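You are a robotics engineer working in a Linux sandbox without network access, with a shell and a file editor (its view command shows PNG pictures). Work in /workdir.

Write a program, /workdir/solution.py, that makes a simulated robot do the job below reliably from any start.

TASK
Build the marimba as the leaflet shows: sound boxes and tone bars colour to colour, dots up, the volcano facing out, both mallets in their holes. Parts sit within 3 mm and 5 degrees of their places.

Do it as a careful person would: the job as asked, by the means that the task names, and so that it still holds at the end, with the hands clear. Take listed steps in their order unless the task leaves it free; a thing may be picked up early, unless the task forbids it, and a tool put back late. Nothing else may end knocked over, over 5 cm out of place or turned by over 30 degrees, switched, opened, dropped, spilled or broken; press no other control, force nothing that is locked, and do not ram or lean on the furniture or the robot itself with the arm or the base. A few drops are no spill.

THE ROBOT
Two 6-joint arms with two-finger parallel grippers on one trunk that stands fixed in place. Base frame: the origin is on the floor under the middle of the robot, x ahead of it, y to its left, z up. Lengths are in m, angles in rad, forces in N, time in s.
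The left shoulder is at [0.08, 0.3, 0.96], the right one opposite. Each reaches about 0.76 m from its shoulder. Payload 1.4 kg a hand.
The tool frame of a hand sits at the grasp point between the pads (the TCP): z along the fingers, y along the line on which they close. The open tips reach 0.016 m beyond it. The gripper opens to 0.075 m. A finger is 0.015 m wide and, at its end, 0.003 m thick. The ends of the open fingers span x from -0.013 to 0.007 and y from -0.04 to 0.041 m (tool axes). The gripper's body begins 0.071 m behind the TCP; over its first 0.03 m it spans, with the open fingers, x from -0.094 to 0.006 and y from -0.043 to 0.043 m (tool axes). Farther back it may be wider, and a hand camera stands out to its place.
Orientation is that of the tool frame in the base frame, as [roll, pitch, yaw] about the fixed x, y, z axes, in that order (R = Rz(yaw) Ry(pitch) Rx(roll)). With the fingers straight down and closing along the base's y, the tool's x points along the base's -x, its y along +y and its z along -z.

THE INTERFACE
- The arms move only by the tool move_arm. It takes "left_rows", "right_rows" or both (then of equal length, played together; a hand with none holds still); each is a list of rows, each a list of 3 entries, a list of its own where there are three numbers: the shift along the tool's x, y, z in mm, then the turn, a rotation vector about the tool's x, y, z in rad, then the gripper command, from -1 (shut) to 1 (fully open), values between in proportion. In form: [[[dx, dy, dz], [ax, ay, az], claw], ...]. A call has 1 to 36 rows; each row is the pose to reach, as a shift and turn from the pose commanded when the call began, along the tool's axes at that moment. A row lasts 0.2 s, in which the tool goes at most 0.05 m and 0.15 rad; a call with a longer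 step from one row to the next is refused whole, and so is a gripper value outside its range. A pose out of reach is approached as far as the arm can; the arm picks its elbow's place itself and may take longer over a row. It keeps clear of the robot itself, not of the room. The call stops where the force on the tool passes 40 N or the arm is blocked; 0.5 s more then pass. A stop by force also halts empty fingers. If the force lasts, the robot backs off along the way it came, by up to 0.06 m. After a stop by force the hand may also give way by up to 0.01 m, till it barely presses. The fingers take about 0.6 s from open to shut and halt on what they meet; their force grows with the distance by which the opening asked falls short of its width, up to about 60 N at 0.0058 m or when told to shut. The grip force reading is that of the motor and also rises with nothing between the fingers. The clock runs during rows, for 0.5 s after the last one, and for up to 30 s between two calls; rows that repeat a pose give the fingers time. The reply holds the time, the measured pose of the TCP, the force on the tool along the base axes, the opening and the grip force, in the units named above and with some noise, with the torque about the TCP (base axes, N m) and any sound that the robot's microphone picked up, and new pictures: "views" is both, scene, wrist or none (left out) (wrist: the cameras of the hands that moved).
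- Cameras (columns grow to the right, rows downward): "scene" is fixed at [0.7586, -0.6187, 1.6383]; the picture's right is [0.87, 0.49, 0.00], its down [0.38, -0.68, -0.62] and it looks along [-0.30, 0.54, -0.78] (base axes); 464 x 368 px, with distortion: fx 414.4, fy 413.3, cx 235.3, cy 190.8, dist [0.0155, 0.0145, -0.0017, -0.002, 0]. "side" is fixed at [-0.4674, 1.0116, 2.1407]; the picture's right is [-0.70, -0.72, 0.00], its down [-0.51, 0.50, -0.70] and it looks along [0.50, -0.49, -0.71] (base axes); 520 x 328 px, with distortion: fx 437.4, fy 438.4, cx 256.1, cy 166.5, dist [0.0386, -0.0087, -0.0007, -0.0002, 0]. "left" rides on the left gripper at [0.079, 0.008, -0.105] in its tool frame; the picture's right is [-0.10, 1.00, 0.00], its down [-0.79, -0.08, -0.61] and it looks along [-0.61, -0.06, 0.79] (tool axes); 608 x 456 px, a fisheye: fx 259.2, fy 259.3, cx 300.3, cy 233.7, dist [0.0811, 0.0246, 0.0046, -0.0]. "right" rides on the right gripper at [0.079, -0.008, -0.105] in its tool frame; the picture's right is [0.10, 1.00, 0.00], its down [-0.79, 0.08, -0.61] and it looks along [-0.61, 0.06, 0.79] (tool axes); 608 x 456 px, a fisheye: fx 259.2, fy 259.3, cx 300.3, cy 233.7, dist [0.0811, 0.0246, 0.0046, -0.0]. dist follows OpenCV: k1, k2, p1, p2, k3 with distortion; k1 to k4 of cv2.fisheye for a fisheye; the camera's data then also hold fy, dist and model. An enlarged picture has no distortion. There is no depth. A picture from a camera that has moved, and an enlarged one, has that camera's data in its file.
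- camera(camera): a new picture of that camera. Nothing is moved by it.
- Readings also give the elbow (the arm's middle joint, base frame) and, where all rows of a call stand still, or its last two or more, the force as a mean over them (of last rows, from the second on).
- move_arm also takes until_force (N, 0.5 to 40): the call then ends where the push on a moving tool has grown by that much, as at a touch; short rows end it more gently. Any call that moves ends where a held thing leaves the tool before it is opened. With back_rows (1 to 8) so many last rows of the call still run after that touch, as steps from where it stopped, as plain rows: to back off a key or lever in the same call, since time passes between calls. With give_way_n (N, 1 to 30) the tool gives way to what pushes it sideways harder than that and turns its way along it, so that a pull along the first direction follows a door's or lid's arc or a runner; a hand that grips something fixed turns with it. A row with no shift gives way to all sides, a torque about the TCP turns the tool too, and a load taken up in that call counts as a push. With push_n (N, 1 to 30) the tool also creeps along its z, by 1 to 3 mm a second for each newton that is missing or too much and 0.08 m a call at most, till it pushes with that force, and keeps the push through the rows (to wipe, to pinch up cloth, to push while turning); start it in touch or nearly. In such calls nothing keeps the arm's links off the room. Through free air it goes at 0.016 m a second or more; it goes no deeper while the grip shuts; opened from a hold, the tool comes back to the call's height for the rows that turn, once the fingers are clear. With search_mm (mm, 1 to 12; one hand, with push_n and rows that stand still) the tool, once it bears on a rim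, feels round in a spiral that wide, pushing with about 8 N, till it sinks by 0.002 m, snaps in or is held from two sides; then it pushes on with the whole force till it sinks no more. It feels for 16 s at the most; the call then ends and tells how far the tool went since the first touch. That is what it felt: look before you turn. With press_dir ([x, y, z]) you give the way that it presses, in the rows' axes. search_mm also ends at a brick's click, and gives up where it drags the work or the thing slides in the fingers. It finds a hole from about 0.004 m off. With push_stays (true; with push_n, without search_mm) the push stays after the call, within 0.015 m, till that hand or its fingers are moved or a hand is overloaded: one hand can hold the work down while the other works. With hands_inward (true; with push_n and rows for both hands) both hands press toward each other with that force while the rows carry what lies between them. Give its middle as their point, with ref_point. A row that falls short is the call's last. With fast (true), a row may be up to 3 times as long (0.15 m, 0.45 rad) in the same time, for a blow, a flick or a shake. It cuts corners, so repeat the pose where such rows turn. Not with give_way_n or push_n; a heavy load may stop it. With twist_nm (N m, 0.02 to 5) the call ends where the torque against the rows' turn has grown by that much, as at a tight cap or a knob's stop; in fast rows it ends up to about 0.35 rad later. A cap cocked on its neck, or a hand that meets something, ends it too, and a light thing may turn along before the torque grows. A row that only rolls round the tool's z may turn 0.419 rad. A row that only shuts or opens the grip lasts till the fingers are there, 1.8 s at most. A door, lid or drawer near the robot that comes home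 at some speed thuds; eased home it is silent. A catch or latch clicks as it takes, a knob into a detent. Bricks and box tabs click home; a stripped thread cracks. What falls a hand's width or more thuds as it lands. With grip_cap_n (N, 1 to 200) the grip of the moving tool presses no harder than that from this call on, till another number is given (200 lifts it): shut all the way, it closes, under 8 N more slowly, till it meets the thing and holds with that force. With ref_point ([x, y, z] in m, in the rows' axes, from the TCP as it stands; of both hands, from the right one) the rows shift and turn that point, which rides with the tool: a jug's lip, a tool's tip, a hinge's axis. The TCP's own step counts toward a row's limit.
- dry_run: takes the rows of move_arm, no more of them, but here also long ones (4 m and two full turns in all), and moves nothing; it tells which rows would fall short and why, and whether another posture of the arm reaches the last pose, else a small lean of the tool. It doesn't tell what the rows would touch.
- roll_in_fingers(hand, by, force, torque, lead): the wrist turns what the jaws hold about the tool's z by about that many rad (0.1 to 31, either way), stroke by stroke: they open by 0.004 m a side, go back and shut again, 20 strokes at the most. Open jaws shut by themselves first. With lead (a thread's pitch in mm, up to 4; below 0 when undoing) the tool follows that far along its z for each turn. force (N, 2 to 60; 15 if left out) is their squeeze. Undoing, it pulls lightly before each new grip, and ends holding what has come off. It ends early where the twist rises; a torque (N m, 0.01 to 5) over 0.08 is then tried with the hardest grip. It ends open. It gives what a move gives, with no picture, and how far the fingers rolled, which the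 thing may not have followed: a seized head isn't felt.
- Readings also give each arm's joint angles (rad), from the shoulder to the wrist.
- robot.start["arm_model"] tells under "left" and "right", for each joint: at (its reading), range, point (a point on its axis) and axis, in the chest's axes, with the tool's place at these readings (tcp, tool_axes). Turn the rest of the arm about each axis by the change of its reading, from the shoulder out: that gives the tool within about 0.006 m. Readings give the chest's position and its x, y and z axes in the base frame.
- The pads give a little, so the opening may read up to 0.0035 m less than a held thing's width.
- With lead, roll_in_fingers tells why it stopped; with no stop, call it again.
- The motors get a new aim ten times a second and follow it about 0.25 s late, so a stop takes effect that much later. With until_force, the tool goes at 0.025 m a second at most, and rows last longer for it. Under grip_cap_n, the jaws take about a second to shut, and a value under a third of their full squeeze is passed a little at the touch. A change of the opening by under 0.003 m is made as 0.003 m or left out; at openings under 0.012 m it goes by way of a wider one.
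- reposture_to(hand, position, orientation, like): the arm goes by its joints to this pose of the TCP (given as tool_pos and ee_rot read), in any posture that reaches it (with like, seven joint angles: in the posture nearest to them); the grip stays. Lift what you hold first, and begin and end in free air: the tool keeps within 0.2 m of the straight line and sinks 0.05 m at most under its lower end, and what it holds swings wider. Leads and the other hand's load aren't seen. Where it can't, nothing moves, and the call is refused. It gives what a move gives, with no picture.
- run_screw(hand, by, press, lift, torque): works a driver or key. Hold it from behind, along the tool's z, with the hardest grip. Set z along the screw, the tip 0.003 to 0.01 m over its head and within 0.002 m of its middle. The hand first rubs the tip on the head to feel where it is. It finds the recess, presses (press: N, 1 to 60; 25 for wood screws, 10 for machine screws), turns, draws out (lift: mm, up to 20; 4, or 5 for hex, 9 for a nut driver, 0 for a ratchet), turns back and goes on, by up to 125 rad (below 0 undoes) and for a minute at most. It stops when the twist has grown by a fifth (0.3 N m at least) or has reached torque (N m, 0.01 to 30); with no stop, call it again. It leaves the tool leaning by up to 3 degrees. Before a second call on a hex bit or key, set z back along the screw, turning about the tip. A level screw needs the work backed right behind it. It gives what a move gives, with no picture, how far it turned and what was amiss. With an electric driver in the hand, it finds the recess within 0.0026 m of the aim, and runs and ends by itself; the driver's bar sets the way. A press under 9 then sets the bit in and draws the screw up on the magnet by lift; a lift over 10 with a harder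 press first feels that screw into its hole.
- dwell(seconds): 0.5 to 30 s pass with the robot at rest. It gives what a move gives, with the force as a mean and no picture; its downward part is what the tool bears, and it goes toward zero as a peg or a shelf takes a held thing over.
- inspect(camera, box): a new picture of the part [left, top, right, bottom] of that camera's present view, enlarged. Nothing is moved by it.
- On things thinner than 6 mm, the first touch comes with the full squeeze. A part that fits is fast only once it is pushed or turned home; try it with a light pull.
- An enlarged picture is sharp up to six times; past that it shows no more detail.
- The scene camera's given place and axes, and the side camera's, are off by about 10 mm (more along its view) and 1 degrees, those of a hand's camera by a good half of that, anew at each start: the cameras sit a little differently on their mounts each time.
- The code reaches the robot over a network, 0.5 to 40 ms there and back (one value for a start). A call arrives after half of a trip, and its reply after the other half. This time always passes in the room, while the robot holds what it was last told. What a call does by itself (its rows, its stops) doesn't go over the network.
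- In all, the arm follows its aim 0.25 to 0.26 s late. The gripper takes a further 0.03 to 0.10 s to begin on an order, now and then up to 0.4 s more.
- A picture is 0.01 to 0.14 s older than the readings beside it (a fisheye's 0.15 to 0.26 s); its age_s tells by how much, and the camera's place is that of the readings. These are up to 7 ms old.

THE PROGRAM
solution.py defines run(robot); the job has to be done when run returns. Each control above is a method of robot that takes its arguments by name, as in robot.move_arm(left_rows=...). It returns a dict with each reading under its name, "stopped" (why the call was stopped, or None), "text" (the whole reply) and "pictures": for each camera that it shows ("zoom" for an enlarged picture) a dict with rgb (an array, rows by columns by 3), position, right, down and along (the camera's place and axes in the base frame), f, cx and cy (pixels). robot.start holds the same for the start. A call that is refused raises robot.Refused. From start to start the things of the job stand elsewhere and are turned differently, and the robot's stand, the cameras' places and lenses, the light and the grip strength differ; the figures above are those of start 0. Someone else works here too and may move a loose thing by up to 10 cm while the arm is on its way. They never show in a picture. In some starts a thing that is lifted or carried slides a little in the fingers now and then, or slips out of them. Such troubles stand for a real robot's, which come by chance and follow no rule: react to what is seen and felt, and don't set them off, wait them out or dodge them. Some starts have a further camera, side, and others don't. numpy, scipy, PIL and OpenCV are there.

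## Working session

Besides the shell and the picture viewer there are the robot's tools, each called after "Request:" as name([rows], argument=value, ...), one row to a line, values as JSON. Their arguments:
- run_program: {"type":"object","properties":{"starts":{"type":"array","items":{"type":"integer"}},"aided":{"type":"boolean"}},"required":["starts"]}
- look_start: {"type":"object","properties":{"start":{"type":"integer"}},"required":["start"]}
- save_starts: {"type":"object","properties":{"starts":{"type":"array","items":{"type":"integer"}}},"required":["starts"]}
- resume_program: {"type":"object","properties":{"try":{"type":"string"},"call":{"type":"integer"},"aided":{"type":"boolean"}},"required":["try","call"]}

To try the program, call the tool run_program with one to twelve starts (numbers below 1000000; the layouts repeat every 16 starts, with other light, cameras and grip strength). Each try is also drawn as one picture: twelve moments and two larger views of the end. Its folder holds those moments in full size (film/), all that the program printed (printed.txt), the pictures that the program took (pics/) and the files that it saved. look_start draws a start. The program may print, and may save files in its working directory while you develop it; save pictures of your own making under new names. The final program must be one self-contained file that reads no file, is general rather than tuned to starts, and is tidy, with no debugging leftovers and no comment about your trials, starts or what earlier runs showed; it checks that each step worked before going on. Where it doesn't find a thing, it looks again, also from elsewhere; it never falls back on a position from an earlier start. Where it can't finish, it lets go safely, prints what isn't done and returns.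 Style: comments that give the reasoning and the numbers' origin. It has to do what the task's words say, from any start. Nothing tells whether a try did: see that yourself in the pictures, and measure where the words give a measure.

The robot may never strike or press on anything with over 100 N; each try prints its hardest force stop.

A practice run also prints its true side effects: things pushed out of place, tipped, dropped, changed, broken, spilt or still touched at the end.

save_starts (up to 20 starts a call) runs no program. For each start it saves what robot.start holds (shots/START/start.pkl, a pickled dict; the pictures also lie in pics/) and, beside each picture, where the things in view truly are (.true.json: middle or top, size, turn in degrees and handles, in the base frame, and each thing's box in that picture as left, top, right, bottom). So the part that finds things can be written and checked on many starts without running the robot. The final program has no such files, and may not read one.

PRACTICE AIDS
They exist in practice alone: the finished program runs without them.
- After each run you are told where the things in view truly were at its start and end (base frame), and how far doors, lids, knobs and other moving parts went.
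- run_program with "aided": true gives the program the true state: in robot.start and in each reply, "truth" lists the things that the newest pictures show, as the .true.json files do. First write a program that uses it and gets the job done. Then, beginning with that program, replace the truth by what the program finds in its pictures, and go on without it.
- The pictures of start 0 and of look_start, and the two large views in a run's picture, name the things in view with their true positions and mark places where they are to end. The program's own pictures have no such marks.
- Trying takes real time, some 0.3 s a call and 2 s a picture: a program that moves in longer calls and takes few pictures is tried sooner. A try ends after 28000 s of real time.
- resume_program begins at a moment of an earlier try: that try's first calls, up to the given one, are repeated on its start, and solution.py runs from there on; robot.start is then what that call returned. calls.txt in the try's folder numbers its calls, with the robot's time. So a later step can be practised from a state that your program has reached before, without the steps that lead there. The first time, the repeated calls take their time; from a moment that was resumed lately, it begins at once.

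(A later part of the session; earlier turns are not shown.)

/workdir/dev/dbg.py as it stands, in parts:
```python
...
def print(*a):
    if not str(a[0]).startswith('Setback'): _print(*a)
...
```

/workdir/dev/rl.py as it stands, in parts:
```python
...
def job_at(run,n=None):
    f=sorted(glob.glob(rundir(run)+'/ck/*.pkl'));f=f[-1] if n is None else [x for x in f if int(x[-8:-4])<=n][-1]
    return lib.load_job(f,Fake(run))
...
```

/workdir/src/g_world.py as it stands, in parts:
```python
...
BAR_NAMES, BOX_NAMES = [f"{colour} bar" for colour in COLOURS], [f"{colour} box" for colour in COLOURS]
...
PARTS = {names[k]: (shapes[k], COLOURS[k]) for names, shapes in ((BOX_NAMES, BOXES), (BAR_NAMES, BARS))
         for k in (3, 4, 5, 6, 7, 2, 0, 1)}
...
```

Request:
run_program(starts=[66,68,71,72,74,75,76,78])

```text
start 66: the program ran to its end; ended at 2202 s after 1273 calls; force stops 0; side effects: none; picture: runs/022_start66/film.png
truly, at the start (base frame, m): marimba frame middle [0.582, 0.01, 0.82], turned 160.0 degrees; red sound box middle [0.275, -0.115, 0.808], turned -90.0 degrees; red dotted tone bar middle [0.522, 0.215, 0.746], turned -90.0 degrees; orange sound box middle [0.214, -0.167, 0.754], turned 89.0 degrees; orange dotted tone bar middle [0.437, -0.261, 0.746], turned -75.0 degrees; yellow sound box middle [0.275, -0.215, 0.801], turned -90.0 degrees; yellow dotted tone bar middle [0.247, 0.368, 0.746], turned 11.0 degrees; green sound box middle [0.275, 0.135, 0.797], turned -90.0 degrees; green dotted tone bar middle [0.407, -0.455, 0.746], turned 6.0 degrees; teal sound box middle [0.275, -0.015, 0.794], turned -90.0 degrees; teal dotted tone bar middle [0.478, 0.415, 0.746], turned 167.0 degrees; blue sound box middle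 [0.275, -0.165, 0.79], turned -90.0 degrees; blue dotted tone bar middle [0.532, -0.486, 0.746], turned 168.0 degrees; purple sound box middle [0.275, 0.085, 0.787], turned -90.0 degrees; purple dotted tone bar middle [0.287, -0.364, 0.746], turned 154.0 degrees; pink sound box middle [0.275, -0.065, 0.783], turned -90.0 degrees
truly, at the end (base frame, m): marimba frame middle [0.568, 0.151, 0.82], turned 156.0 degrees; red sound box middle [0.725, 0.078, 0.818], turned 156.0 degrees; red dotted tone bar middle [0.723, 0.077, 0.89], turned 156.0 degrees; orange sound box middle [0.683, 0.097, 0.821], turned -24.0 degrees; orange dotted tone bar middle [0.682, 0.097, 0.89], turned -26.0 degrees; yellow sound box middle [0.641, 0.116, 0.825], turned 156.0 degrees; yellow dotted tone bar middle [0.639, 0.115, 0.89], turned 155.0 degrees; green sound box middle [0.599, 0.135, 0.828], turned -24.0 degrees; green dotted tone bar middle [0.599, 0.136, 0.89], turned 154.0 degrees; teal sound box middle [0.557, 0.154, 0.832], turned -24.0 degrees; teal dotted tone bar middle [0.556, 0.153, 0.89], turned -25.0 degrees; blue sound box middle [0.515, 0.173, 0.835], turned -24.0 degrees; blue dotted tone bar middle [0.515, 0.172, 0.89], turned 156.0 degrees; purple sound box middle [0.473, 0.191, 0.839], turned 155.0 degrees; purple dotted tone bar middle [0.473, 0.19, 0.89], turned 155.0 degrees; pink sound box middle [0.431, 0.21, 0.842], turned -24.0 degrees
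The marimba is built.
1273 calls, real 3386s, in robot 2898s, cpu 327s, 712MB

start 68: the program ran to its end; ended at 1926 s after 1285 calls; force stops 0; side effects: none; picture: runs/022_start68/film.png
truly, at the start (base frame, m): marimba frame middle [0.568, 0.059, 0.82], turned -90.0 degrees; red sound box middle [0.613, -0.23, 0.754], turned -154.0 degrees; red dotted tone bar middle [0.559, 0.437, 0.746], turned -5.0 degrees; orange sound box middle [0.308, 0.299, 0.754], turned -122.0 degrees; orange dotted tone bar middle [0.489, -0.36, 0.746], turned 8.0 degrees; yellow sound box middle [0.311, -0.106, 0.754], turned 104.0 degrees; yellow dotted tone bar middle [0.354, 0.458, 0.746], turned 1.0 degrees; green sound box middle [0.795, 0.25, 0.754], turned -139.0 degrees; green dotted tone bar middle [0.416, -0.329, 0.746], turned -5.0 degrees; teal sound box middle [0.31, 0.135, 0.754], turned -105.0 degrees; teal dotted tone bar middle [0.489, 0.424, 0.746], turned -3.0 degrees; blue sound box middle [0.3, 0.013, 0.754], turned 76.0 degrees; blue dotted tone bar middle [0.624, -0.325, 0.746], turned -80.0 degrees; purple sound box middle [0.439, 0.037, 0.754], turned -87.0 degrees; purple dotted tone bar middle [0.353, -0.354, 0.746], turned -173.0 degrees; pink sound box middle [0.375, 0.035, 0.783], turned -90.0 degrees
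truly, at the end (base frame, m): marimba frame middle [0.568, 0.059, 0.82], turned -90.0 degrees; red sound box middle [0.57, 0.231, 0.818], turned 91.0 degrees; red dotted tone bar middle [0.569, 0.231, 0.89], turned -90.0 degrees; orange sound box middle [0.569, 0.186, 0.821], turned -90.0 degrees; orange dotted tone bar middle [0.569, 0.186, 0.89], turned 90.0 degrees; yellow sound box middle [0.569, 0.139, 0.825], turned -90.0 degrees; yellow dotted tone bar middle [0.569, 0.139, 0.89], turned -91.0 degrees; green sound box middle [0.569, 0.093, 0.828], turned 90.0 degrees; green dotted tone bar middle [0.569, 0.094, 0.89], turned -90.0 degrees; teal sound box middle [0.569, 0.047, 0.832], turned 89.0 degrees; teal dotted tone bar middle [0.571, 0.046, 0.89], turned -90.0 degrees; blue sound box middle [0.569, 0.001, 0.835], turned 90.0 degrees; blue dotted tone bar middle [0.57, 0.001, 0.89], turned -90.0 degrees; purple sound box middle [0.57, -0.046, 0.839], turned 90.0 degrees; purple dotted tone bar middle [0.569, -0.046, 0.89], turned -91.0 degrees; pink sound box middle [0.57, -0.091, 0.842], turned -90.0 degrees
The marimba is built.
1285 calls, real 2987s, in robot 2557s, cpu 274s, 590MB

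start 71: the program ran to its end; ended at 593 s after 293 calls; force stops 0; side effects: none; picture: runs/022_start71/film.png
truly, at the start (base frame, m): marimba frame middle [0.418, 0.009, 0.82], turned -90.0 degrees; red sound box middle [0.339, -0.261, 0.754], turned -48.0 degrees; red dotted tone bar middle [0.408, 0.37, 0.746], turned -1.0 degrees; orange sound box middle [0.216, 0.071, 0.804], turned -90.0 degrees; orange dotted tone bar middle [0.391, -0.477, 0.746], turned 29.0 degrees; yellow sound box middle [0.304, -0.096, 0.768], turned -76.0 degrees; yellow dotted tone bar middle [0.255, 0.413, 0.746], turned 1.0 degrees; green sound box middle [0.29, 0.241, 0.754], turned -90.0 degrees; green dotted tone bar middle [0.286, -0.344, 0.746], turned 14.0 degrees; teal sound box middle [0.287, -0.014, 0.754], turned -59.0 degrees; teal dotted tone bar middle [0.672, 0.114, 0.746], turned -4.0 degrees; blue sound box middle [0.216, -0.129, 0.79], turned -90.0 degrees; blue dotted tone bar middle [0.478, -0.3, 0.746], turned -125.0 degrees; purple sound box middle [0.334, 0.325, 0.754], turned -38.0 degrees; purple dotted tone bar middle [0.199, -0.358, 0.746], turned 14.0 degrees; pink sound box middle [0.216, -0.029, 0.783], turned -90.0 degrees
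truly, at the end (base frame, m): marimba frame middle [0.418, 0.009, 0.82], turned -90.0 degrees; red sound box middle [0.42, 0.18, 0.818], turned 89.0 degrees; red dotted tone bar middle [0.408, 0.37, 0.746], turned -1.0 degrees; orange sound box middle [0.219, 0.066, 0.803], turned -90.0 degrees; orange dotted tone bar middle [0.391, -0.477, 0.746], turned 29.0 degrees; yellow sound box middle [0.306, -0.1, 0.768], turned -73.0 degrees; yellow dotted tone bar middle [0.255, 0.413, 0.746], turned 1.0 degrees; green sound box middle [0.29, 0.241, 0.754], turned -90.0 degrees; green dotted tone bar middle [0.286, -0.344, 0.746], turned 14.0 degrees; teal sound box middle [0.287, -0.014, 0.754], turned -59.0 degrees; teal dotted tone bar middle [0.672, 0.114, 0.746], turned -4.0 degrees; blue sound box middle [0.216, -0.13, 0.79], turned -90.0 degrees; blue dotted tone bar middle [0.478, -0.3, 0.746], turned -125.0 degrees; purple sound box middle [0.334, 0.325, 0.754], turned -38.0 degrees; purple dotted tone bar middle [0.199, -0.358, 0.746], turned 14.0 degrees; pink sound box middle [0.216, -0.03, 0.783], turned -90.0 degrees
Not fitted: orange box, yellow box, green box, teal box, blue box, purple box, pink box, panel, red bar, orange bar, yellow bar, green bar, teal bar, blue bar, purple bar, pink bar, first mallet, second mallet.
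293 calls, real 982s, in robot 685s, cpu 133s, 344MB

start 72: the program ran to its end; ended at 1488 s after 1013 calls; force stops 0; side effects: none; picture: runs/022_start72/film.png
truly, at the start (base frame, m): marimba frame middle [0.468, 0.059, 0.82], turned -90.0 degrees; red sound box middle [0.222, -0.228, 0.754], turned -29.0 degrees; red dotted tone bar middle [0.438, 0.443, 0.746], turned 8.0 degrees; orange sound box middle [0.339, 0.289, 0.754], turned -90.0 degrees; orange dotted tone bar middle [0.376, -0.333, 0.746], turned 5.0 degrees; yellow sound box middle [0.275, -0.115, 0.801], turned -90.0 degrees; yellow dotted tone bar middle [0.207, 0.319, 0.746], turned 1.0 degrees; green sound box middle [0.346, 0.175, 0.754], turned -96.0 degrees; green dotted tone bar middle [0.321, -0.31, 0.746], turned 0.0 degrees; teal sound box middle [0.275, 0.085, 0.794], turned -90.0 degrees; teal dotted tone bar middle [0.309, 0.497, 0.746], turned 67.0 degrees; blue sound box middle [0.337, -0.177, 0.754], turned -109.0 degrees; blue dotted tone bar middle [0.528, -0.352, 0.746], turned -46.0 degrees; purple sound box middle [0.638, 0.15, 0.754], turned -81.0 degrees; purple dotted tone bar middle [0.259, -0.368, 0.746], turned -172.0 degrees; pink sound box middle [0.275, 0.035, 0.783], turned -90.0 degrees
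truly, at the end (base frame, m): marimba frame middle [0.468, 0.059, 0.82], turned -90.0 degrees; red sound box middle [0.47, 0.231, 0.818], turned 90.0 degrees; red dotted tone bar middle [0.469, 0.231, 0.89], turned 90.0 degrees; orange sound box middle [0.47, 0.186, 0.821], turned -90.0 degrees; orange dotted tone bar middle [0.47, 0.185, 0.89], turned 90.0 degrees; yellow sound box middle [0.47, 0.139, 0.825], turned -90.0 degrees; yellow dotted tone bar middle [0.47, 0.138, 0.89], turned -90.0 degrees; green sound box middle [0.471, 0.094, 0.828], turned -90.0 degrees; green dotted tone bar middle [0.47, 0.093, 0.89], turned -90.0 degrees; teal sound box middle [0.47, 0.048, 0.832], turned -90.0 degrees; teal dotted tone bar middle [0.47, 0.047, 0.89], turned 90.0 degrees; blue sound box middle [0.471, 0.001, 0.835], turned 91.0 degrees; blue dotted tone bar middle [0.47, 0.001, 0.89], turned -90.0 degrees; purple sound box middle [0.471, -0.045, 0.839], turned -90.0 degrees; purple dotted tone bar middle [0.47, -0.046, 0.89], turned -90.0 degrees; pink sound box middle [0.471, -0.09, 0.842], turned -90.0 degrees
The marimba is built.
1013 calls, real 2431s, in robot 2041s, cpu 238s, 607MB

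start 74: the program ran to its end; ended at 1358 s after 914 calls; force stops 0; side effects: none; picture: runs/022_start74/film.png
truly, at the start (base frame, m): marimba frame middle [0.536, 0.009, 0.82], turned -90.0 degrees; red sound box middle [0.379, 0.189, 0.773], turned 173.0 degrees; red dotted tone bar middle [0.537, 0.414, 0.746], turned 1.0 degrees; orange sound box middle [0.325, 0.085, 0.804], turned -90.0 degrees; orange dotted tone bar middle [0.461, -0.338, 0.746], turned 159.0 degrees; yellow sound box middle [0.397, -0.029, 0.754], turned 77.0 degrees; yellow dotted tone bar middle [0.292, 0.409, 0.746], turned 1.0 degrees; green sound box middle [0.391, 0.291, 0.754], turned -61.0 degrees; green dotted tone bar middle [0.373, -0.336, 0.746], turned 4.0 degrees; teal sound box middle [0.248, 0.049, 0.754], turned 87.0 degrees; teal dotted tone bar middle [0.485, 0.362, 0.746], turned 176.0 degrees; blue sound box middle [0.254, -0.137, 0.754], turned -107.0 degrees; blue dotted tone bar middle [0.597, -0.323, 0.746], turned 171.0 degrees; purple sound box middle [0.266, 0.218, 0.754], turned -91.0 degrees; purple dotted tone bar middle [0.301, -0.411, 0.746], turned 162.0 degrees; pink sound box middle [0.389, -0.101, 0.767], turned 17.0 degrees
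truly, at the end (base frame, m): marimba frame middle [0.536, 0.009, 0.82], turned -90.0 degrees; red sound box middle [0.539, 0.181, 0.818], turned 89.0 degrees; red dotted tone bar middle [0.538, 0.181, 0.89], turned -90.0 degrees; orange sound box middle [0.538, 0.135, 0.821], turned -91.0 degrees; orange dotted tone bar middle [0.538, 0.135, 0.89], turned -90.0 degrees; yellow sound box middle [0.538, 0.089, 0.825], turned -90.0 degrees; yellow dotted tone bar middle [0.538, 0.089, 0.89], turned -89.0 degrees; green sound box middle [0.539, 0.043, 0.828], turned -91.0 degrees; green dotted tone bar middle [0.538, 0.042, 0.89], turned 89.0 degrees; teal sound box middle [0.539, -0.003, 0.832], turned 90.0 degrees; teal dotted tone bar middle [0.538, -0.003, 0.89], turned -90.0 degrees; blue sound box middle [0.538, -0.049, 0.835], turned -90.0 degrees; blue dotted tone bar middle [0.538, -0.049, 0.89], turned 90.0 degrees; purple sound box middle [0.538, -0.094, 0.839], turned 90.0 degrees; purple dotted tone bar middle [0.539, -0.094, 0.89], turned 90.0 degrees; pink sound box middle [0.537, -0.141, 0.842], turned 90.0 degrees
The marimba is built.
914 calls, real 2288s, in robot 1910s, cpu 209s, 589MB

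start 75: the program ran to its end; ended at 1894 s after 1145 calls; force stops 0; side effects: none; picture: runs/022_start75/film.png
truly, at the start (base frame, m): marimba frame middle [0.594, 0.041, 0.82], turned -93.0 degrees; red sound box middle [0.313, 0.112, 0.754], turned -91.0 degrees; red dotted tone bar middle [0.575, 0.427, 0.746], turned 19.0 degrees; orange sound box middle [0.448, 0.162, 0.773], turned 179.0 degrees; orange dotted tone bar middle [0.558, -0.436, 0.746], turned -37.0 degrees; yellow sound box middle [0.347, -0.215, 0.754], turned 6.0 degrees; yellow dotted tone bar middle [0.371, 0.489, 0.746], turned -3.0 degrees; green sound box middle [0.446, 0.225, 0.754], turned 75.0 degrees; green dotted tone bar middle [0.437, -0.321, 0.746], turned -10.0 degrees; teal sound box middle [0.435, -0.165, 0.754], turned -75.0 degrees; teal dotted tone bar middle [0.495, 0.435, 0.746], turned 3.0 degrees; blue sound box middle [0.447, -0.064, 0.764], turned 74.0 degrees; blue dotted tone bar middle [0.606, -0.281, 0.746], turned 129.0 degrees; purple sound box middle [0.376, 0.185, 0.787], turned -90.0 degrees; purple dotted tone bar middle [0.348, -0.384, 0.746], turned -159.0 degrees; pink sound box middle [0.441, 0.016, 0.754], turned -98.0 degrees
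truly, at the end (base frame, m): marimba frame middle [0.594, 0.041, 0.82], turned -93.0 degrees; red sound box middle [0.604, 0.212, 0.818], turned -93.0 degrees; red dotted tone bar middle [0.604, 0.213, 0.89], turned 87.0 degrees; orange sound box middle [0.602, 0.166, 0.821], turned 88.0 degrees; orange dotted tone bar middle [0.601, 0.167, 0.89], turned 88.0 degrees; yellow sound box middle [0.599, 0.121, 0.825], turned 87.0 degrees; yellow dotted tone bar middle [0.599, 0.121, 0.89], turned -93.0 degrees; green sound box middle [0.598, 0.075, 0.828], turned 88.0 degrees; green dotted tone bar middle [0.597, 0.075, 0.89], turned 87.0 degrees; teal sound box middle [0.596, 0.029, 0.832], turned 87.0 degrees; teal dotted tone bar middle [0.596, 0.029, 0.89], turned 87.0 degrees; blue sound box middle [0.594, -0.017, 0.835], turned -93.0 degrees; blue dotted tone bar middle [0.594, -0.017, 0.89], turned 87.0 degrees; purple sound box middle [0.592, -0.063, 0.839], turned -93.0 degrees; purple dotted tone bar middle [0.591, -0.063, 0.89], turned -93.0 degrees; pink sound box middle [0.589, -0.108, 0.842], turned 87.0 degrees
Not fitted: first mallet.
1145 calls, real 2831s, in robot 2386s, cpu 277s, 570MB

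start 76: the program ran to its end; ended at 1520 s after 951 calls; force stops 0; side effects: none; picture: runs/022_start76/film.png
truly, at the start (base frame, m): marimba frame middle [0.518, -0.041, 0.82], turned -90.0 degrees; red sound box middle [0.268, -0.134, 0.754], turned 106.0 degrees; red dotted tone bar middle [0.476, 0.323, 0.746], turned 175.0 degrees; orange sound box middle [0.681, 0.11, 0.754], turned 22.0 degrees; orange dotted tone bar middle [0.43, -0.393, 0.746], turned -1.0 degrees; yellow sound box middle [0.571, -0.341, 0.754], turned -53.0 degrees; yellow dotted tone bar middle [0.287, 0.297, 0.746], turned 6.0 degrees; green sound box middle [0.27, 0.115, 0.754], turned -104.0 degrees; green dotted tone bar middle [0.365, -0.402, 0.746], turned -5.0 degrees; teal sound box middle [0.258, -0.284, 0.754], turned -85.0 degrees; teal dotted tone bar middle [0.418, 0.394, 0.746], turned 179.0 degrees; blue sound box middle [0.507, -0.363, 0.754], turned 152.0 degrees; blue dotted tone bar middle [0.587, -0.5, 0.746], turned -168.0 degrees; purple sound box middle [0.382, 0.214, 0.754], turned -31.0 degrees; purple dotted tone bar middle [0.293, -0.444, 0.746], turned 11.0 degrees; pink sound box middle [0.337, -0.075, 0.783], turned -93.0 degrees
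truly, at the end (base frame, m): marimba frame middle [0.518, -0.041, 0.82], turned -90.0 degrees; red sound box middle [0.52, 0.131, 0.818], turned -89.0 degrees; red dotted tone bar middle [0.519, 0.13, 0.89], turned -90.0 degrees; orange sound box middle [0.519, 0.084, 0.821], turned 90.0 degrees; orange dotted tone bar middle [0.519, 0.086, 0.89], turned 90.0 degrees; yellow sound box middle [0.519, 0.039, 0.825], turned 90.0 degrees; yellow dotted tone bar middle [0.519, 0.038, 0.89], turned 90.0 degrees; green sound box middle [0.521, -0.007, 0.828], turned -89.0 degrees; green dotted tone bar middle [0.519, -0.007, 0.89], turned 90.0 degrees; teal sound box middle [0.52, -0.053, 0.832], turned -90.0 degrees; teal dotted tone bar middle [0.519, -0.054, 0.89], turned 90.0 degrees; blue sound box middle [0.52, -0.1, 0.835], turned -91.0 degrees; blue dotted tone bar middle [0.52, -0.099, 0.89], turned -90.0 degrees; purple sound box middle [0.52, -0.146, 0.839], turned -90.0 degrees; purple dotted tone bar middle [0.519, -0.146, 0.89], turned 90.0 degrees; pink sound box middle [0.521, -0.191, 0.842], turned -90.0 degrees
The marimba is built.
951 calls, real 2503s, in robot 2105s, cpu 249s, 577MB

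start 78: the program ran to its end; ended at 2081 s after 1277 calls; force stops 0; side effects: none; picture: runs/022_start78/film.png
truly, at the start (base frame, m): marimba frame middle [0.468, 0.009, 0.82], turned -90.0 degrees; red sound box middle [0.275, -0.065, 0.808], turned -90.0 degrees; red dotted tone bar middle [0.448, 0.385, 0.746], turned 177.0 degrees; orange sound box middle [0.219, 0.182, 0.759], turned -4.0 degrees; orange dotted tone bar middle [0.38, -0.406, 0.746], turned -7.0 degrees; yellow sound box middle [0.337, 0.076, 0.768], turned 103.0 degrees; yellow dotted tone bar middle [0.32, 0.455, 0.746], turned -8.0 degrees; green sound box middle [0.345, -0.085, 0.754], turned -91.0 degrees; green dotted tone bar middle [0.316, -0.381, 0.746], turned 3.0 degrees; teal sound box middle [0.214, 0.042, 0.754], turned -99.0 degrees; teal dotted tone bar middle [0.38, 0.382, 0.746], turned -1.0 degrees; blue sound box middle [0.275, -0.115, 0.79], turned -90.0 degrees; blue dotted tone bar middle [0.523, -0.327, 0.746], turned 19.0 degrees; purple sound box middle [0.345, 0.232, 0.765], turned -11.0 degrees; purple dotted tone bar middle [0.237, -0.38, 0.746], turned -154.0 degrees; pink sound box middle [0.339, 0.026, 0.754], turned -69.0 degrees
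truly, at the end (base frame, m): marimba frame middle [0.554, 0.02, 0.82], turned -112.0 degrees; red sound box middle [0.619, 0.179, 0.818], turned -112.0 degrees; red dotted tone bar middle [0.618, 0.178, 0.89], turned 68.0 degrees; orange sound box middle [0.602, 0.135, 0.821], turned -112.0 degrees; orange dotted tone bar middle [0.601, 0.136, 0.89], turned -112.0 degrees; yellow sound box middle [0.586, 0.093, 0.825], turned 68.0 degrees; yellow dotted tone bar middle [0.586, 0.093, 0.89], turned -112.0 degrees; green sound box middle [0.569, 0.05, 0.828], turned -112.0 degrees; green dotted tone bar middle [0.568, 0.052, 0.89], turned 68.0 degrees; teal sound box middle [0.552, 0.007, 0.832], turned 68.0 degrees; teal dotted tone bar middle [0.551, 0.008, 0.89], turned -112.0 degrees; blue sound box middle [0.535, -0.035, 0.835], turned -112.0 degrees; blue dotted tone bar middle [0.533, -0.035, 0.89], turned -112.0 degrees; purple sound box middle [0.517, -0.077, 0.839], turned 69.0 degrees; purple dotted tone bar middle [0.516, -0.077, 0.89], turned -112.0 degrees; pink sound box middle [0.5, -0.121, 0.842], turned 68.0 degrees
Not fitted: pink bar, first mallet, second mallet.
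1277 calls, real 3235s, in robot 2703s, cpu 362s, 382MB
```

```bash
cd /workdir; for s in 66 68 71 72 74 75 76 78; do echo "== $s"; grep SETBACK runs/022_start$s/log.txt | sed 's/ t[0-9]* r[0-9]*\] SETBACK//; s/; the commanded.*//' | cut -c1-95 | tr '\n' ';'; echo; done; cd dev; OMP_NUM_THREADS=1 python pv.py 022_start66 022_start68 022_start72 022_start74 022_start75 022_start76 022_start78
```

```text
== 66
[590 from close by the red bar lies otherwise;[712 the frame isn't where it should be;[917 the second mallet won't go in;
== 68
[428 the jaws don't hold the teal box as planned;[660 a finger has landed on or beside the purple box;[918 the left arm was stopped: stopped in row 10 (left hand): the held thing left the tool;[974 the fingers don't get round the green bar;
== 71
[97 the green box isn't in sight;[150 a finger has landed on or beside the yellow box;[170 a finger has landed on or beside the yellow box;[190 a finger has landed on or beside the yellow box;[211 a finger has landed on or beside the yellow box;[230 a finger has landed on or beside the yellow box;[251 a finger has landed on or beside the yellow box;[271 a finger has landed on or beside the yellow box;[292 a finger has landed on or beside the yellow box;
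== 72
[215 the orange box won't go in;[255 the frame isn't where it should be;
== 74

== 75
[321 the jaws don't hold the blue box as planned;[581 the orange bar isn't where it should be;[786 the right hand can't get at the teal bar;[880 the fingers don't get round the purple bar;[991 the left arm was stopped: stopped in row 3 (left hand): the held thing left the tool;[1081 the first mallet can't be reached;[1090 the first mallet can't be reached;[1099 the first mallet can't be reached;[1108 the first mallet can't be reached;[1117 the first mallet can't be reached;[1126 the first mallet can't be reached;[1135 the first mallet can't be reached;[1144 the first mallet can't be reached;
== 76
[636 the fingers don't get round the yellow bar;
== 78
[175 the fingers don't get round the green box;[264 from close by the orange box lies otherwise;[552 the pink bar isn't in sight;[976 the pink bar isn't in sight;[1026 the pink bar isn't in sight;[1076 the pink bar isn't in sight;[1126 the pink bar isn't in sight;[1176 the pink bar isn't in sight;[1226 the pink bar isn't in sight;[1276 the pink bar isn't in sight;
```

View /workdir/v/s.png

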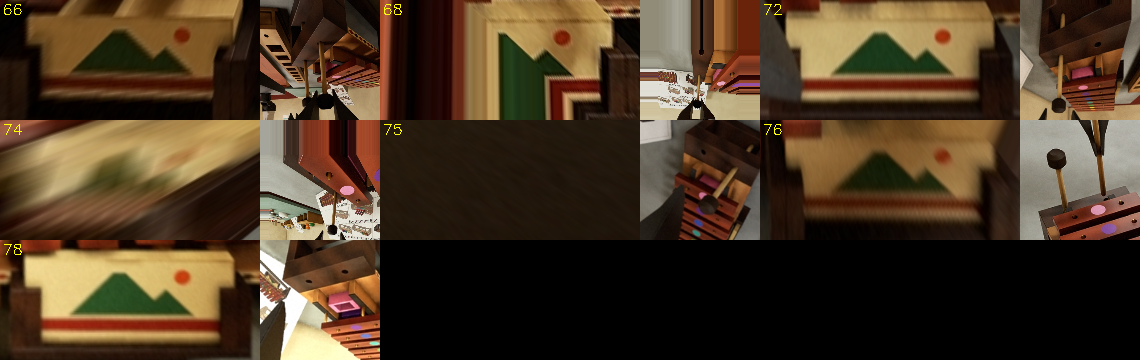

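```bash
cd /workdir/dev; export OMP_NUM_THREADS=1; grep -v 'doubt\|haul\| look ' ../runs/022_start71/log.txt | sed -n 1,44p | cut -c1-140; python - <<'EOF'
from rl import *
job=job_at('022_start71',140);w=job.world
for n in BOX_NAMES+['rack']:
    if n in w.things: print(n,w[n].centre*1000,'z axis',w[n].T[:3,2])
print(sorted(set(PARTS)-set(w.things)))
EOF
python rl.py 022_start71 135 140 145 H330
```

```text
[50 t72 r131] edge [43, 35, 58, 47, 43, 41, 40, 39, 37, 35, 34, 33, 32, 30, 30, 29, 32, 29, 28, 27, 26, 26, 27, 33, 36, 44, 60, 58, 55, 52, 
[50 t72 r225] part 4 green box 0.00 0.00 [456.  360.8 755.3]
[50 t72 r233] part 4 teal box 1.27 0.71 [281.7 -15.  754.5]
[50 t72 r236] part 4 blue box -0.85 0.03 [445.6 191.  766.5]
[50 t72 r241] part 4 pink box 1.21 0.04 [531.7 677.4 830.3]
[50 t72 r243] part 4 orange box 0.00 0.00 [ 349.  -264.9  754.8]
[50 t72 r246] part 4 green bar -3.08 0.31 [469.8 356.6 766.5]
[50 t72 r249] part 4 purple bar -1.41 0.24 [300.  331.7 749.7]
[50 t72 r254] part 4 yellow bar -2.63 0.20 [292.6 -54.3 746.1]
[50 t72 r261] part 4 first mallet 0.97 0.58 [ 469.1 -122.1  837. ]
[50 t72 r267] part 4 second mallet 0.97 0.58 [ 469.1 -122.1  837. ]
[50 t72 r269] part 8 green box 0.00 0.00 [456.  360.8 755.3]
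[50 t72 r275] part 8 blue box -0.85 0.03 [445.6 191.  766.5]
[50 t72 r280] part 8 pink box 1.21 0.04 [531.7 677.4 830.3]
[50 t72 r284] part 8 orange box -1.09 0.04 [576.1 641.2 928. ]
[50 t72 r287] part 8 green bar -3.08 0.31 [469.8 356.6 766.5]
[50 t72 r290] part 8 purple bar -1.41 0.24 [300.  331.7 749.7]
[50 t72 r293] part 8 yellow bar -2.63 0.20 [292.6 -54.3 746.1]
[50 t72 r298] part 8 first mallet 0.97 0.58 [ 469.1 -122.1  837. ]
[50 t72 r304] part 8 second mallet 0.97 0.58 [ 469.1 -122.1  837. ]
[50 t72 r316] votes [1.16, -0.08, -0.17, -0.04]
[97 t167 r437] part 2 green box 0.00 0.00 [413.9  44.3 827.5]
[97 t167 r438] part 2 blue box 0.00 0.00 [ 390.6 -193.1  789.4]
[97 t167 r439] part 2 pink box 1.34 0.04 [519.5 685.8 811.3]
[97 t167 r439] part 2 orange box 0.00 0.00 [289.8 295.  764.2]
[97 t167 r439] part 2 green bar 0.00 0.00 [413.9  44.3 890.2]
[97 t167 r440] part 2 purple bar -2.05 0.25 [365.2 329.2 755. ]
[97 t167 r441] part 2 yellow bar -3.36 0.22 [292.3 -54.1 750.1]
[97 t167 r441] part 2 first mallet 1.09 0.68 [ 473.3 -108.7  832. ]
[97 t167 r442] part 2 second mallet 1.09 0.68 [ 473.3 -108.7  832. ]
[97 t167 r442] part 4 green box 0.00 0.00 [413.9  44.3 827.5]
[97 t167 r443] part 4 blue box 0.00 0.00 [ 377.5 -200.2  783. ]
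[97 t167 r443] part 4 pink box 1.35 0.05 [555.6 688.8 806.3]
[97 t167 r444] part 4 orange box 0.00 0.00 [289.8 295.  764.2]
[97 t167 r444] part 4 green bar 0.00 0.00 [413.9  44.3 890.2]
[97 t167 r446] part 4 purple bar -1.93 0.28 [365.1 328.5 755. ]
[97 t167 r446] part 4 yellow bar -2.39 0.08 [ 842.5 -264.2  828.4]
[97 t167 r448] part 4 first mallet 1.09 0.68 [ 473.3 -108.7  832. ]
[97 t167 r449] part 4 second mallet 1.09 0.68 [ 473.3 -108.7  832. ]
[97 t167 r449] part 8 green box 0.00 0.00 [413.9  44.3 827.5]
[97 t167 r450] part 8 blue box 0.00 0.00 [377.7 129.7 831.9]
[97 t167 r451] part 8 pink box 1.35 0.05 [555.6 688.8 806.3]
[97 t167 r452] part 8 orange box 0.00 0.00 [285.6 285.3 769.7]
[97 t167 r452] part 8 green bar 0.00 0.00 [413.9  44.3 890.2]
red box [411.27 181.8  817.67] z axis [-0.   -0.01  1.  ]
yellow box [300.69 -97.32 767.67] z axis [-0.23  0.85  0.47]
teal box [281.62 -15.02 754.5 ] z axis [ 0.53 -0.84  0.02]
purple box [322.9  322.76 754.5 ] z axis [ 0.8  -0.6   0.03]
['blue box', 'first mallet', 'green box', 'orange box', 'pink box', 'purple bar', 'second mallet', 'yellow bar']
```

View /workdir/v/s.png

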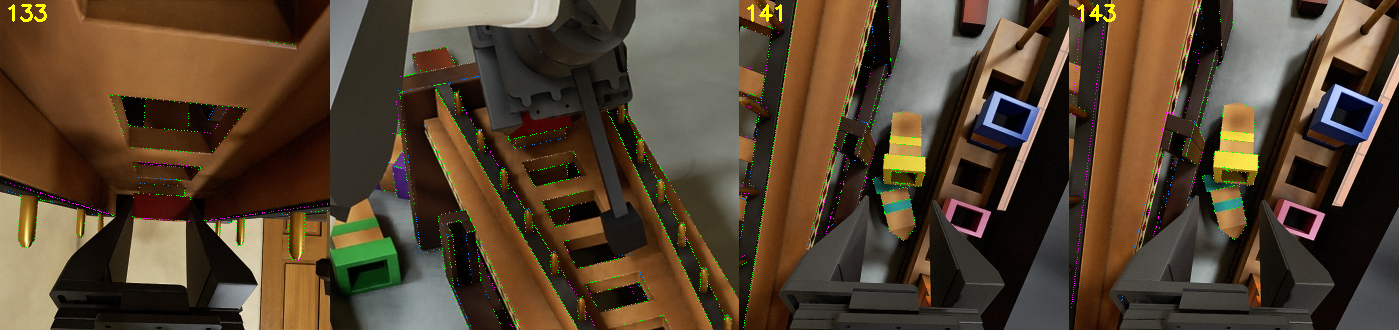

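```bash
cd /workdir/dev; head -c 1500 rq.py; echo; echo ----; head -c 900 rp.py; echo; echo; grep -h '\] edge' ../runs/02[012]*/log.txt | cut -d' ' -f5- | tr -d ' []' | cut -c1-135
```

```text
from rl import *
for arg in sys.argv[1:]:
    run,a,b=arg.split(':');a,b=int(a),int(b);M=pickle.load(open(rundir(run)+'/moves.pkl','rb'));print('==',arg)
    for n,side,m0,a0,aims,m1,held,fn in M:
        if a<=n<=b:
            P,AX,t1=chain(side,m1);ta=chain(side,aims[-1])[2];J=np.cross(AX,t1[:3,3]-P);tau=(aims[-1]-m1)*STIFFNESS
            f=np.linalg.lstsq(J/STIFFNESS[:,None],aims[-1]-m1,rcond=None)[0]
            print(n,'tcp',np.round(t1[:3,3]*1000),'cmd-tcp %.0f mm %.2f rad'%(gap(t1,ta)[0]*1000,gap(t1,ta)[1]),'dq',np.round((aims[-1]-m1)*1000).astype(int),'f',np.round(f,1))
    print('tool z',t1[:3,2],'y',t1[:3,1])

----
"replay moves: RUN:a:b ..."
from rl import *
for arg in sys.argv[1:]:
    run,a,b=arg.split(':');a,b=int(a),int(b);job=job_at(run,b+4);w=job.world;M=pickle.load(open(rundir(run)+'/moves.pkl','rb'))
    n=max(k for k in looks_of(run) if k<=b);T=pickle.load(open(rundir(run)+f'/looks/{n:04d}.pkl','rb'))[0]
    for k,t in T.items():
        if k in w.things: w[k].T=t
    print('==',arg)
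    for n,side,m0,a0,aims,m1,held,fn in M:
        if a<=n<=b:
            arm=w.arms['right' if side==1 else 'left'];q=m1+arm.give(m1,np.zeros(6),arm.errors);tool=arm.tool_at(q);op=float(os.environ.get('OP',45))*MM
            B=arm_blocks(arm,q[None],op)[0];near=[]
            for t in w.scene:
                if t.shape is TABLE: continue
                d=clearance(B[:,None],solid([t]),.008)
                if d.min()<.005: near.append(f'{lib.short(t.name)}#{d.argmin()}:{d.min()*1000:.1f}')
            pr

12,8,9,9,9,9,9,7,7,6,6,5,5,5,5,5,5,5,5,5,5,5,5,5,5,5,12,32,65,82,88,88,87,83,79,78,75,67,45,30,26,29,30,29
7,4,7,13,14,12,13,15,25,31,35,41,40,46,48,41,46,46,43,42,31,23,20,18,17,16,16,15,15,25,26,24,23,22,22,24,34,47,52,65,67,69,70,68
4,4,8,10,10,10,9,9,9,8,9,8,8,6,5,5,8,19,22,50,60,58,53,52,42,33,27,27,25,22,22,24,33,40,40,41,40,41,41,40,38,33,26,21
1,1,1,2,2,6,6,6,6,5,4,4,3,3,3,3,3,4,3,5,4,5,4,5,4,5,4,4,8,19,29,33,42,45,47,50,51,49,45,37,28,26,23,21
11,7,7,8,7,7,6,6,6,5,5,4,4,4,3,6,13,23,50,64,60,56,52,47,42,39,36,36,34,38,36,35,34,34,35,34,34,35,34,31,28,19,15,15
6,3,4,7,7,7,6,5,5,5,6,5,6,6,5,6,6,5,6,5,5,5,5,5,5,4,4,4,4,4,4,4,4,4,4,4,4,9,47,71,88,85,84,83
2,7,14,8,9,10,7,9,12,14,36,45,43,42,40,45,46,46,46,28,28,26,26,26,26,27,28,30,30,32,31,26,20,20,20,22,23,26,41,48,49,51,53,53
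3,2,1,1,1,3,8,6,7,10,7,21,27,28,27,23,26,29,36,41,28,27,29,29,28,29,25,20,17,18,20,21,21,19,23,27,28,31,30,51,51,54,57,56
0,1,2,3,6,6,5,5,5,7,6,7,6,5,5,5,5,4,5,4,4,4,4,4,4,4,4,4,5,19,49,85,86,86,84,81,79,75,70,68,54,36,34,32
1,2,6,7,8,12,16,24,30,35,37,36,35,46,49,50,49,48,47,44,35,29,26,25,22,21,19,19,20,28,28,26,25,24,25,28,39,49,59,68,69,73,73,71
3,3,5,7,8,8,8,7,8,7,12,9,9,8,8,8,8,8,10,24,48,48,52,50,46,38,32,27,27,27,23,22,30,37,39,40,40,40,40,40,39,35,29,24
1,1,1,0,1,4,5,4,9,10,8,8,36,47,45,38,30,41,42,44,44,27,14,12,12,15,19,21,21,23,27,29,30,30,29,23,20,28,30,31,53,57,59,63
3,2,7,7,7,9,12,12,11,10,10,10,10,10,9,9,8,8,10,11,15,43,66,69,67,66,63,60,54,52,53,29,23,21,21,23,27,27,28,30,38,36,28,21
1,2,2,2,6,8,8,8,7,6,6,5,6,6,6,5,8,8,8,9,28,38,45,43,45,48,42,38,29,27,13,10,12,15,20,26,34,35,36,35,28,27,27,25
6,4,6,8,9,8,8,7,7,7,6,6,5,4,4,4,5,5,5,5,5,4,4,5,5,5,4,4,4,4,4,4,4,5,4,4,4,9,42,74,88,86,85,84
3,2,2,2,3,5,9,8,7,7,6,16,24,23,21,22,21,26,30,37,24,22,22,22,23,24,21,18,18,16,17,19,21,21,26,28,30,34,33,50,51,53,60,59
3,2,2,2,5,7,8,7,8,11,28,43,51,48,42,36,43,46,44,41,19,16,18,19,20,22,23,25,26,26,27,29,30,30,33,38,54,66,72,84,89,92,92,91
3,5,6,8,7,9,13,12,11,9,9,10,8,8,8,7,6,6,6,5,5,6,5,5,5,5,5,7,9,17,21,34,41,46,48,49,51,49,45,42,36,30,27,23
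43,35,58,47,43,41,40,39,37,35,34,33,32,30,30,29,32,29,28,27,26,26,27,33,36,44,60,58,55,52,51,49,46,42,43,49,52,54,56,58,64,70,63,55
3,3,3,6,8,9,9,8,11,12,25,52,58,52,41,42,50,57,57,50,20,19,19,19,19,21,22,24,25,29,30,32,30,22,19,20,22,23,34,38,43,57,59,55
2,4,6,6,7,7,7,8,8,8,9,8,8,9,9,9,9,9,13,34,49,58,58,57,56,54,49,44,39,30,18,18,18,17,20,31,35,35,37,38,38,36,31,27
3,7,7,6,6,6,5,6,6,5,6,4,5,4,3,4,4,8,8,8,7,7,7,7,6,6,7,31,62,67,67,68,67,60,59,57,55,46,25,25,25,23,22,22
11,5,7,7,7,7,6,6,5,7,6,6,6,5,4,6,16,18,59,66,63,60,54,49,43,38,36,35,37,35,35,34,33,35,36,36,35,37,38,35,28,16,16,17
11,16,13,11,10,12,15,21,24,38,43,59,58,47,49,56,53,52,50,35,33,34,34,35,35,35,36,37,37,38,34,27,24,25,26,28,31,38,55,58,60,59,59,60
```

```bash
cd /workdir/dev; export OMP_NUM_THREADS=1; cat ../runs/022_start71/pics/$(ls ../runs/022_start71/pics | grep zoom.json | sort -n | sed -n 9p) | tr -d ' \n' | cut -c1-400; echo; sed -n '/^class Arm/,/def expect/p' ../src/e_arm.py | grep -n 'lash\|def \|motors' | head -40
```

```text
{"position":[-0.4435,-1.0943,2.1192],"right":[0.7452,-0.6668,0.0],"down":[-0.4735,-0.5293,-0.704],"along":[0.4694,0.5247,-0.7102],"f":1151.8,"cx":-20.2,"cy":294.4,"age_s":0.07}

2:    """Joint angles called q are those that the links truly have; `motors` are those read."""
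4:    def __init__(self, robot, name):
9:        self.lash, self.push, self.motors, self.adrift = np.zeros(6), np.zeros(6), None, False
11:        self.aim, self.opening, self.trail = self.motors.copy(), min(self.width, FULL_OPENING), [self.q]
13:    def read(self, reply):
15:        motors = np.array(reply[self.name + "_joint angles"])[[0, 1, 3, 4, 5, 6]]
16:        points, axes, tool = chain(self.side, motors)
18:        motors += slope @ np.linalg.solve(slope.T @ slope + 0.03 * np.eye(3), reply[self.name + "_tool_pos"] - tool[:3, 3])
19:        if self.motors is not None:
20:            self.lash = np.clip(self.lash + (motors - self.motors) / BACKLASH, -1, 1)
21:        self.motors, self.width = motors, reply[self.name + "_width"]
24:    def carry_along(self):
30:    def base(self, errors):
34:    def give(self, q, lash, errors):
35:        return errors[ZERO] + errors[REST] + errors[SAG] * weight_on_joints(self.side, q) - errors[LASH] * lash
38:    def q(self):
39:        return self.motors + self.give(self.motors, self.lash, self.errors)
42:    def tool(self):
46:    def lens(self):
51:    def lowest(self):
55:    def highest(self):
59:    def load(self):
62:    def tool_at(self, q):
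65:    def solve(self, T):
70:    def links(self, q, opening):
74:    def expect(self, view, on_hand=False):
```

```bash
cd /workdir/dev; export OMP_NUM_THREADS=1; grep -v 'doubt\|haul\| look ' ../runs/022_start75/log.txt | awk -F'[][ ]' '$2>=975 && $2<=1085' | cut -c1-130 | head -40; echo; grep -v 'doubt\|haul\| look ' ../runs/022_start78/log.txt | awk -F'[][ ]' '$2<=560' | grep 'DO\|nudged\|pink bar\|reviewed' | cut -c1-110 | head -50
```

```text
[976 t1514 r2419] lowered [ 0.2 -1.  -0.8] zmax -0.2
[981 t1519 r2428] put pink bar [-1.  -0.2  0.1] 0.3deg
[981 t1519 r2429] DO | firstM L3.5
[987 t1536 r2443] reached first mallet miss 1.4 room 5.0 open 37 off(tool) [-0.4 -0.3 -1.3] q [-0.56, 0.9, 1.54, 0.26, 1.85, 1.97]
[988 t1537 r2443] closed 21.6/25.0
[990 t1539 r2446] afresh left False
[991 t1540 r2447] SETBACK the left arm was stopped: stopped in row 3 (left hand): the held thing left the tool; the commanded pose
[1002 t1563 r2467] afresh right False
[1004 t1565 r2469] part 2 first mallet 0.09 0.00 [ 361.5 -155.1  845.9]
[1004 t1565 r2470] part 4 first mallet 0.09 0.00 [ 361.5 -155.1  845.9]
[1004 t1565 r2470] part 8 first mallet 0.09 0.00 [ 361.5 -155.1  845.9]
[1004 t1565 r2470] part 16 first mallet 0.09 0.00 [ 361.5 -155.1  845.9]
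[1004 t1565 r2470] reviewed ['first mallet'] near missing ['first mallet']
[1052 t1637 r2563] part 2 first mallet 0.89 0.18 [369.5 125.1 751.3]
[1052 t1637 r2564] part 4 first mallet 0.89 0.18 [369.5 125.1 751.3]
[1052 t1637 r2566] part 8 first mallet 0.89 0.18 [369.5 125.1 751.3]
[1052 t1637 r2567] part 16 first mallet 2.85 0.83 [869.4 599.3 748.3]
[1052 t1637 r2568] reviewed ['first mallet'] everywhere missing []
[1052 t1637 r2569] DO | secondM R1.6
[1056 t1653 r2582] reached second mallet miss 1.3 room 5.0 open 37 off(tool) [ 1.   0.7 -0.1] q [0.04, 0.24, 1.98, 0.87, 0.53, -1.
[1057 t1655 r2583] closed 24.4/25.0
[1058 t1657 r2586] crept [ 0.9  0.8 -0. ]
[1059 t1658 r2588] crept [ 1.5 -0.6  0.4]
[1060 t1658 r2591] DO p0.2
[1069 t1674 r2613] lined miss 0.6 moved 1.0
[1071 t1677 r2619] crept [2.6 0.1 1.9]
[1072 t1678 r2622] crept [ 0.3 -0.5 -0.9]
[1073 t1680 r2626] crept [-0.6 -0.4 -1.2]
[1076 t1680 r2629] lowered [0.3 0.5 1.4] zmax 1.4
[1081 t1684 r2637] put second mallet [ 0.5 -0.2  0.6] 0.3deg
[1081 t1684 r2638] search first mallet 1 1 inf 0.359 0.359
[1081 t1684 r2638] options [(inf)]
[1081 t1684 r2638] search first mallet 1 1 inf 0.359 0.359
[1081 t1684 r2638] options [(inf)]
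[1081 t1684 r2638] SETBACK the first mallet can't be reached

[54 t76 r315] DO | redB L0.7
[64 t124 r361] DO p0.4
[85 t148 r412] DO | yellowB R6.3h
[99 t178 r447] DO H
[111 t207 r487] DO H
[126 t238 r529] DO p0.8
[142 t267 r573] DO | ASIDE blueB
[160 t306 r622] DO | greenB L5.0h
[187 t377 r687] reviewed ['green box'] near missing []
[187 t377 r688] DO | greenB L5.7h
[205 t411 r723] DO H
[219 t445 r775] DO p1.0
[233 t464 r852] DO | push rack R(26,-0)
[247 t512 r901] nudged rack went [26.6  1.3  0. ] 1deg planned [23.9 -1.6  0. ] -1deg
[262 t541 r942] reviewed ['purple box', 'pink box'] near missing []
[262 t541 r943] DO | orangeB R4.5h
[264 t551 r955] DO | orangeB R3.2h
[279 t570 r980] DO H
[294 t604 r1038] DO p0.4
[316 t630 r1090] DO | tealB R3.9h
[328 t654 r1121] DO H
[342 t686 r1171] DO p0.3
[373 t716 r1231] DO | blueB L2.4
[381 t730 r1250] DO p1.7
[401 t757 r1298] DO | purpleB L5.5hh
[415 t783 r1329] DO H
[428 t816 r1374] DO H
[442 t843 r1412] DO p0.6
[465 t868 r1513] DO | push frame R(118,49)
[493 t935 r1585] nudged frame went [86.4  9.2  0. ] -22deg planned [117.2  45.6   0. ] -4deg
[502 t958 r1607] part 2 pink bar 0.00 0.00 [ 491.7 -122.1  890.2]
[502 t958 r1607] part 4 pink bar 0.00 0.00 [ 491.7 -122.1  890.2]
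[502 t958 r1607] part 8 pink bar 0.00 0.00 [ 491.7 -122.1  890.2]
[502 t958 r1607] part 16 pink bar 0.55 0.34 [699.7 168.7 764.2]
[502 t958 r1607] reviewed ['pink bar'] near missing ['pink bar']
[552 t1026 r1718] part 2 pink bar -0.39 0.73 [ 225.  -377.   746.1]
[552 t1026 r1719] part 4 pink bar 4.16 0.10 [603.2 662.  828.6]
[552 t1026 r1720] part 8 pink bar 4.16 0.10 [603.2 662.  828.6]
[552 t1026 r1722] part 16 pink bar 2.20 0.26 [ 621.  -401.1  802.1]
[552 t1026 r1722] reviewed ['pink bar'] everywhere missing ['pink bar']
[552 t1026 r1722] SETBACK the pink bar isn't in sight
[552 t1026 r1723] DO | drag pinkB L(35,14)
```

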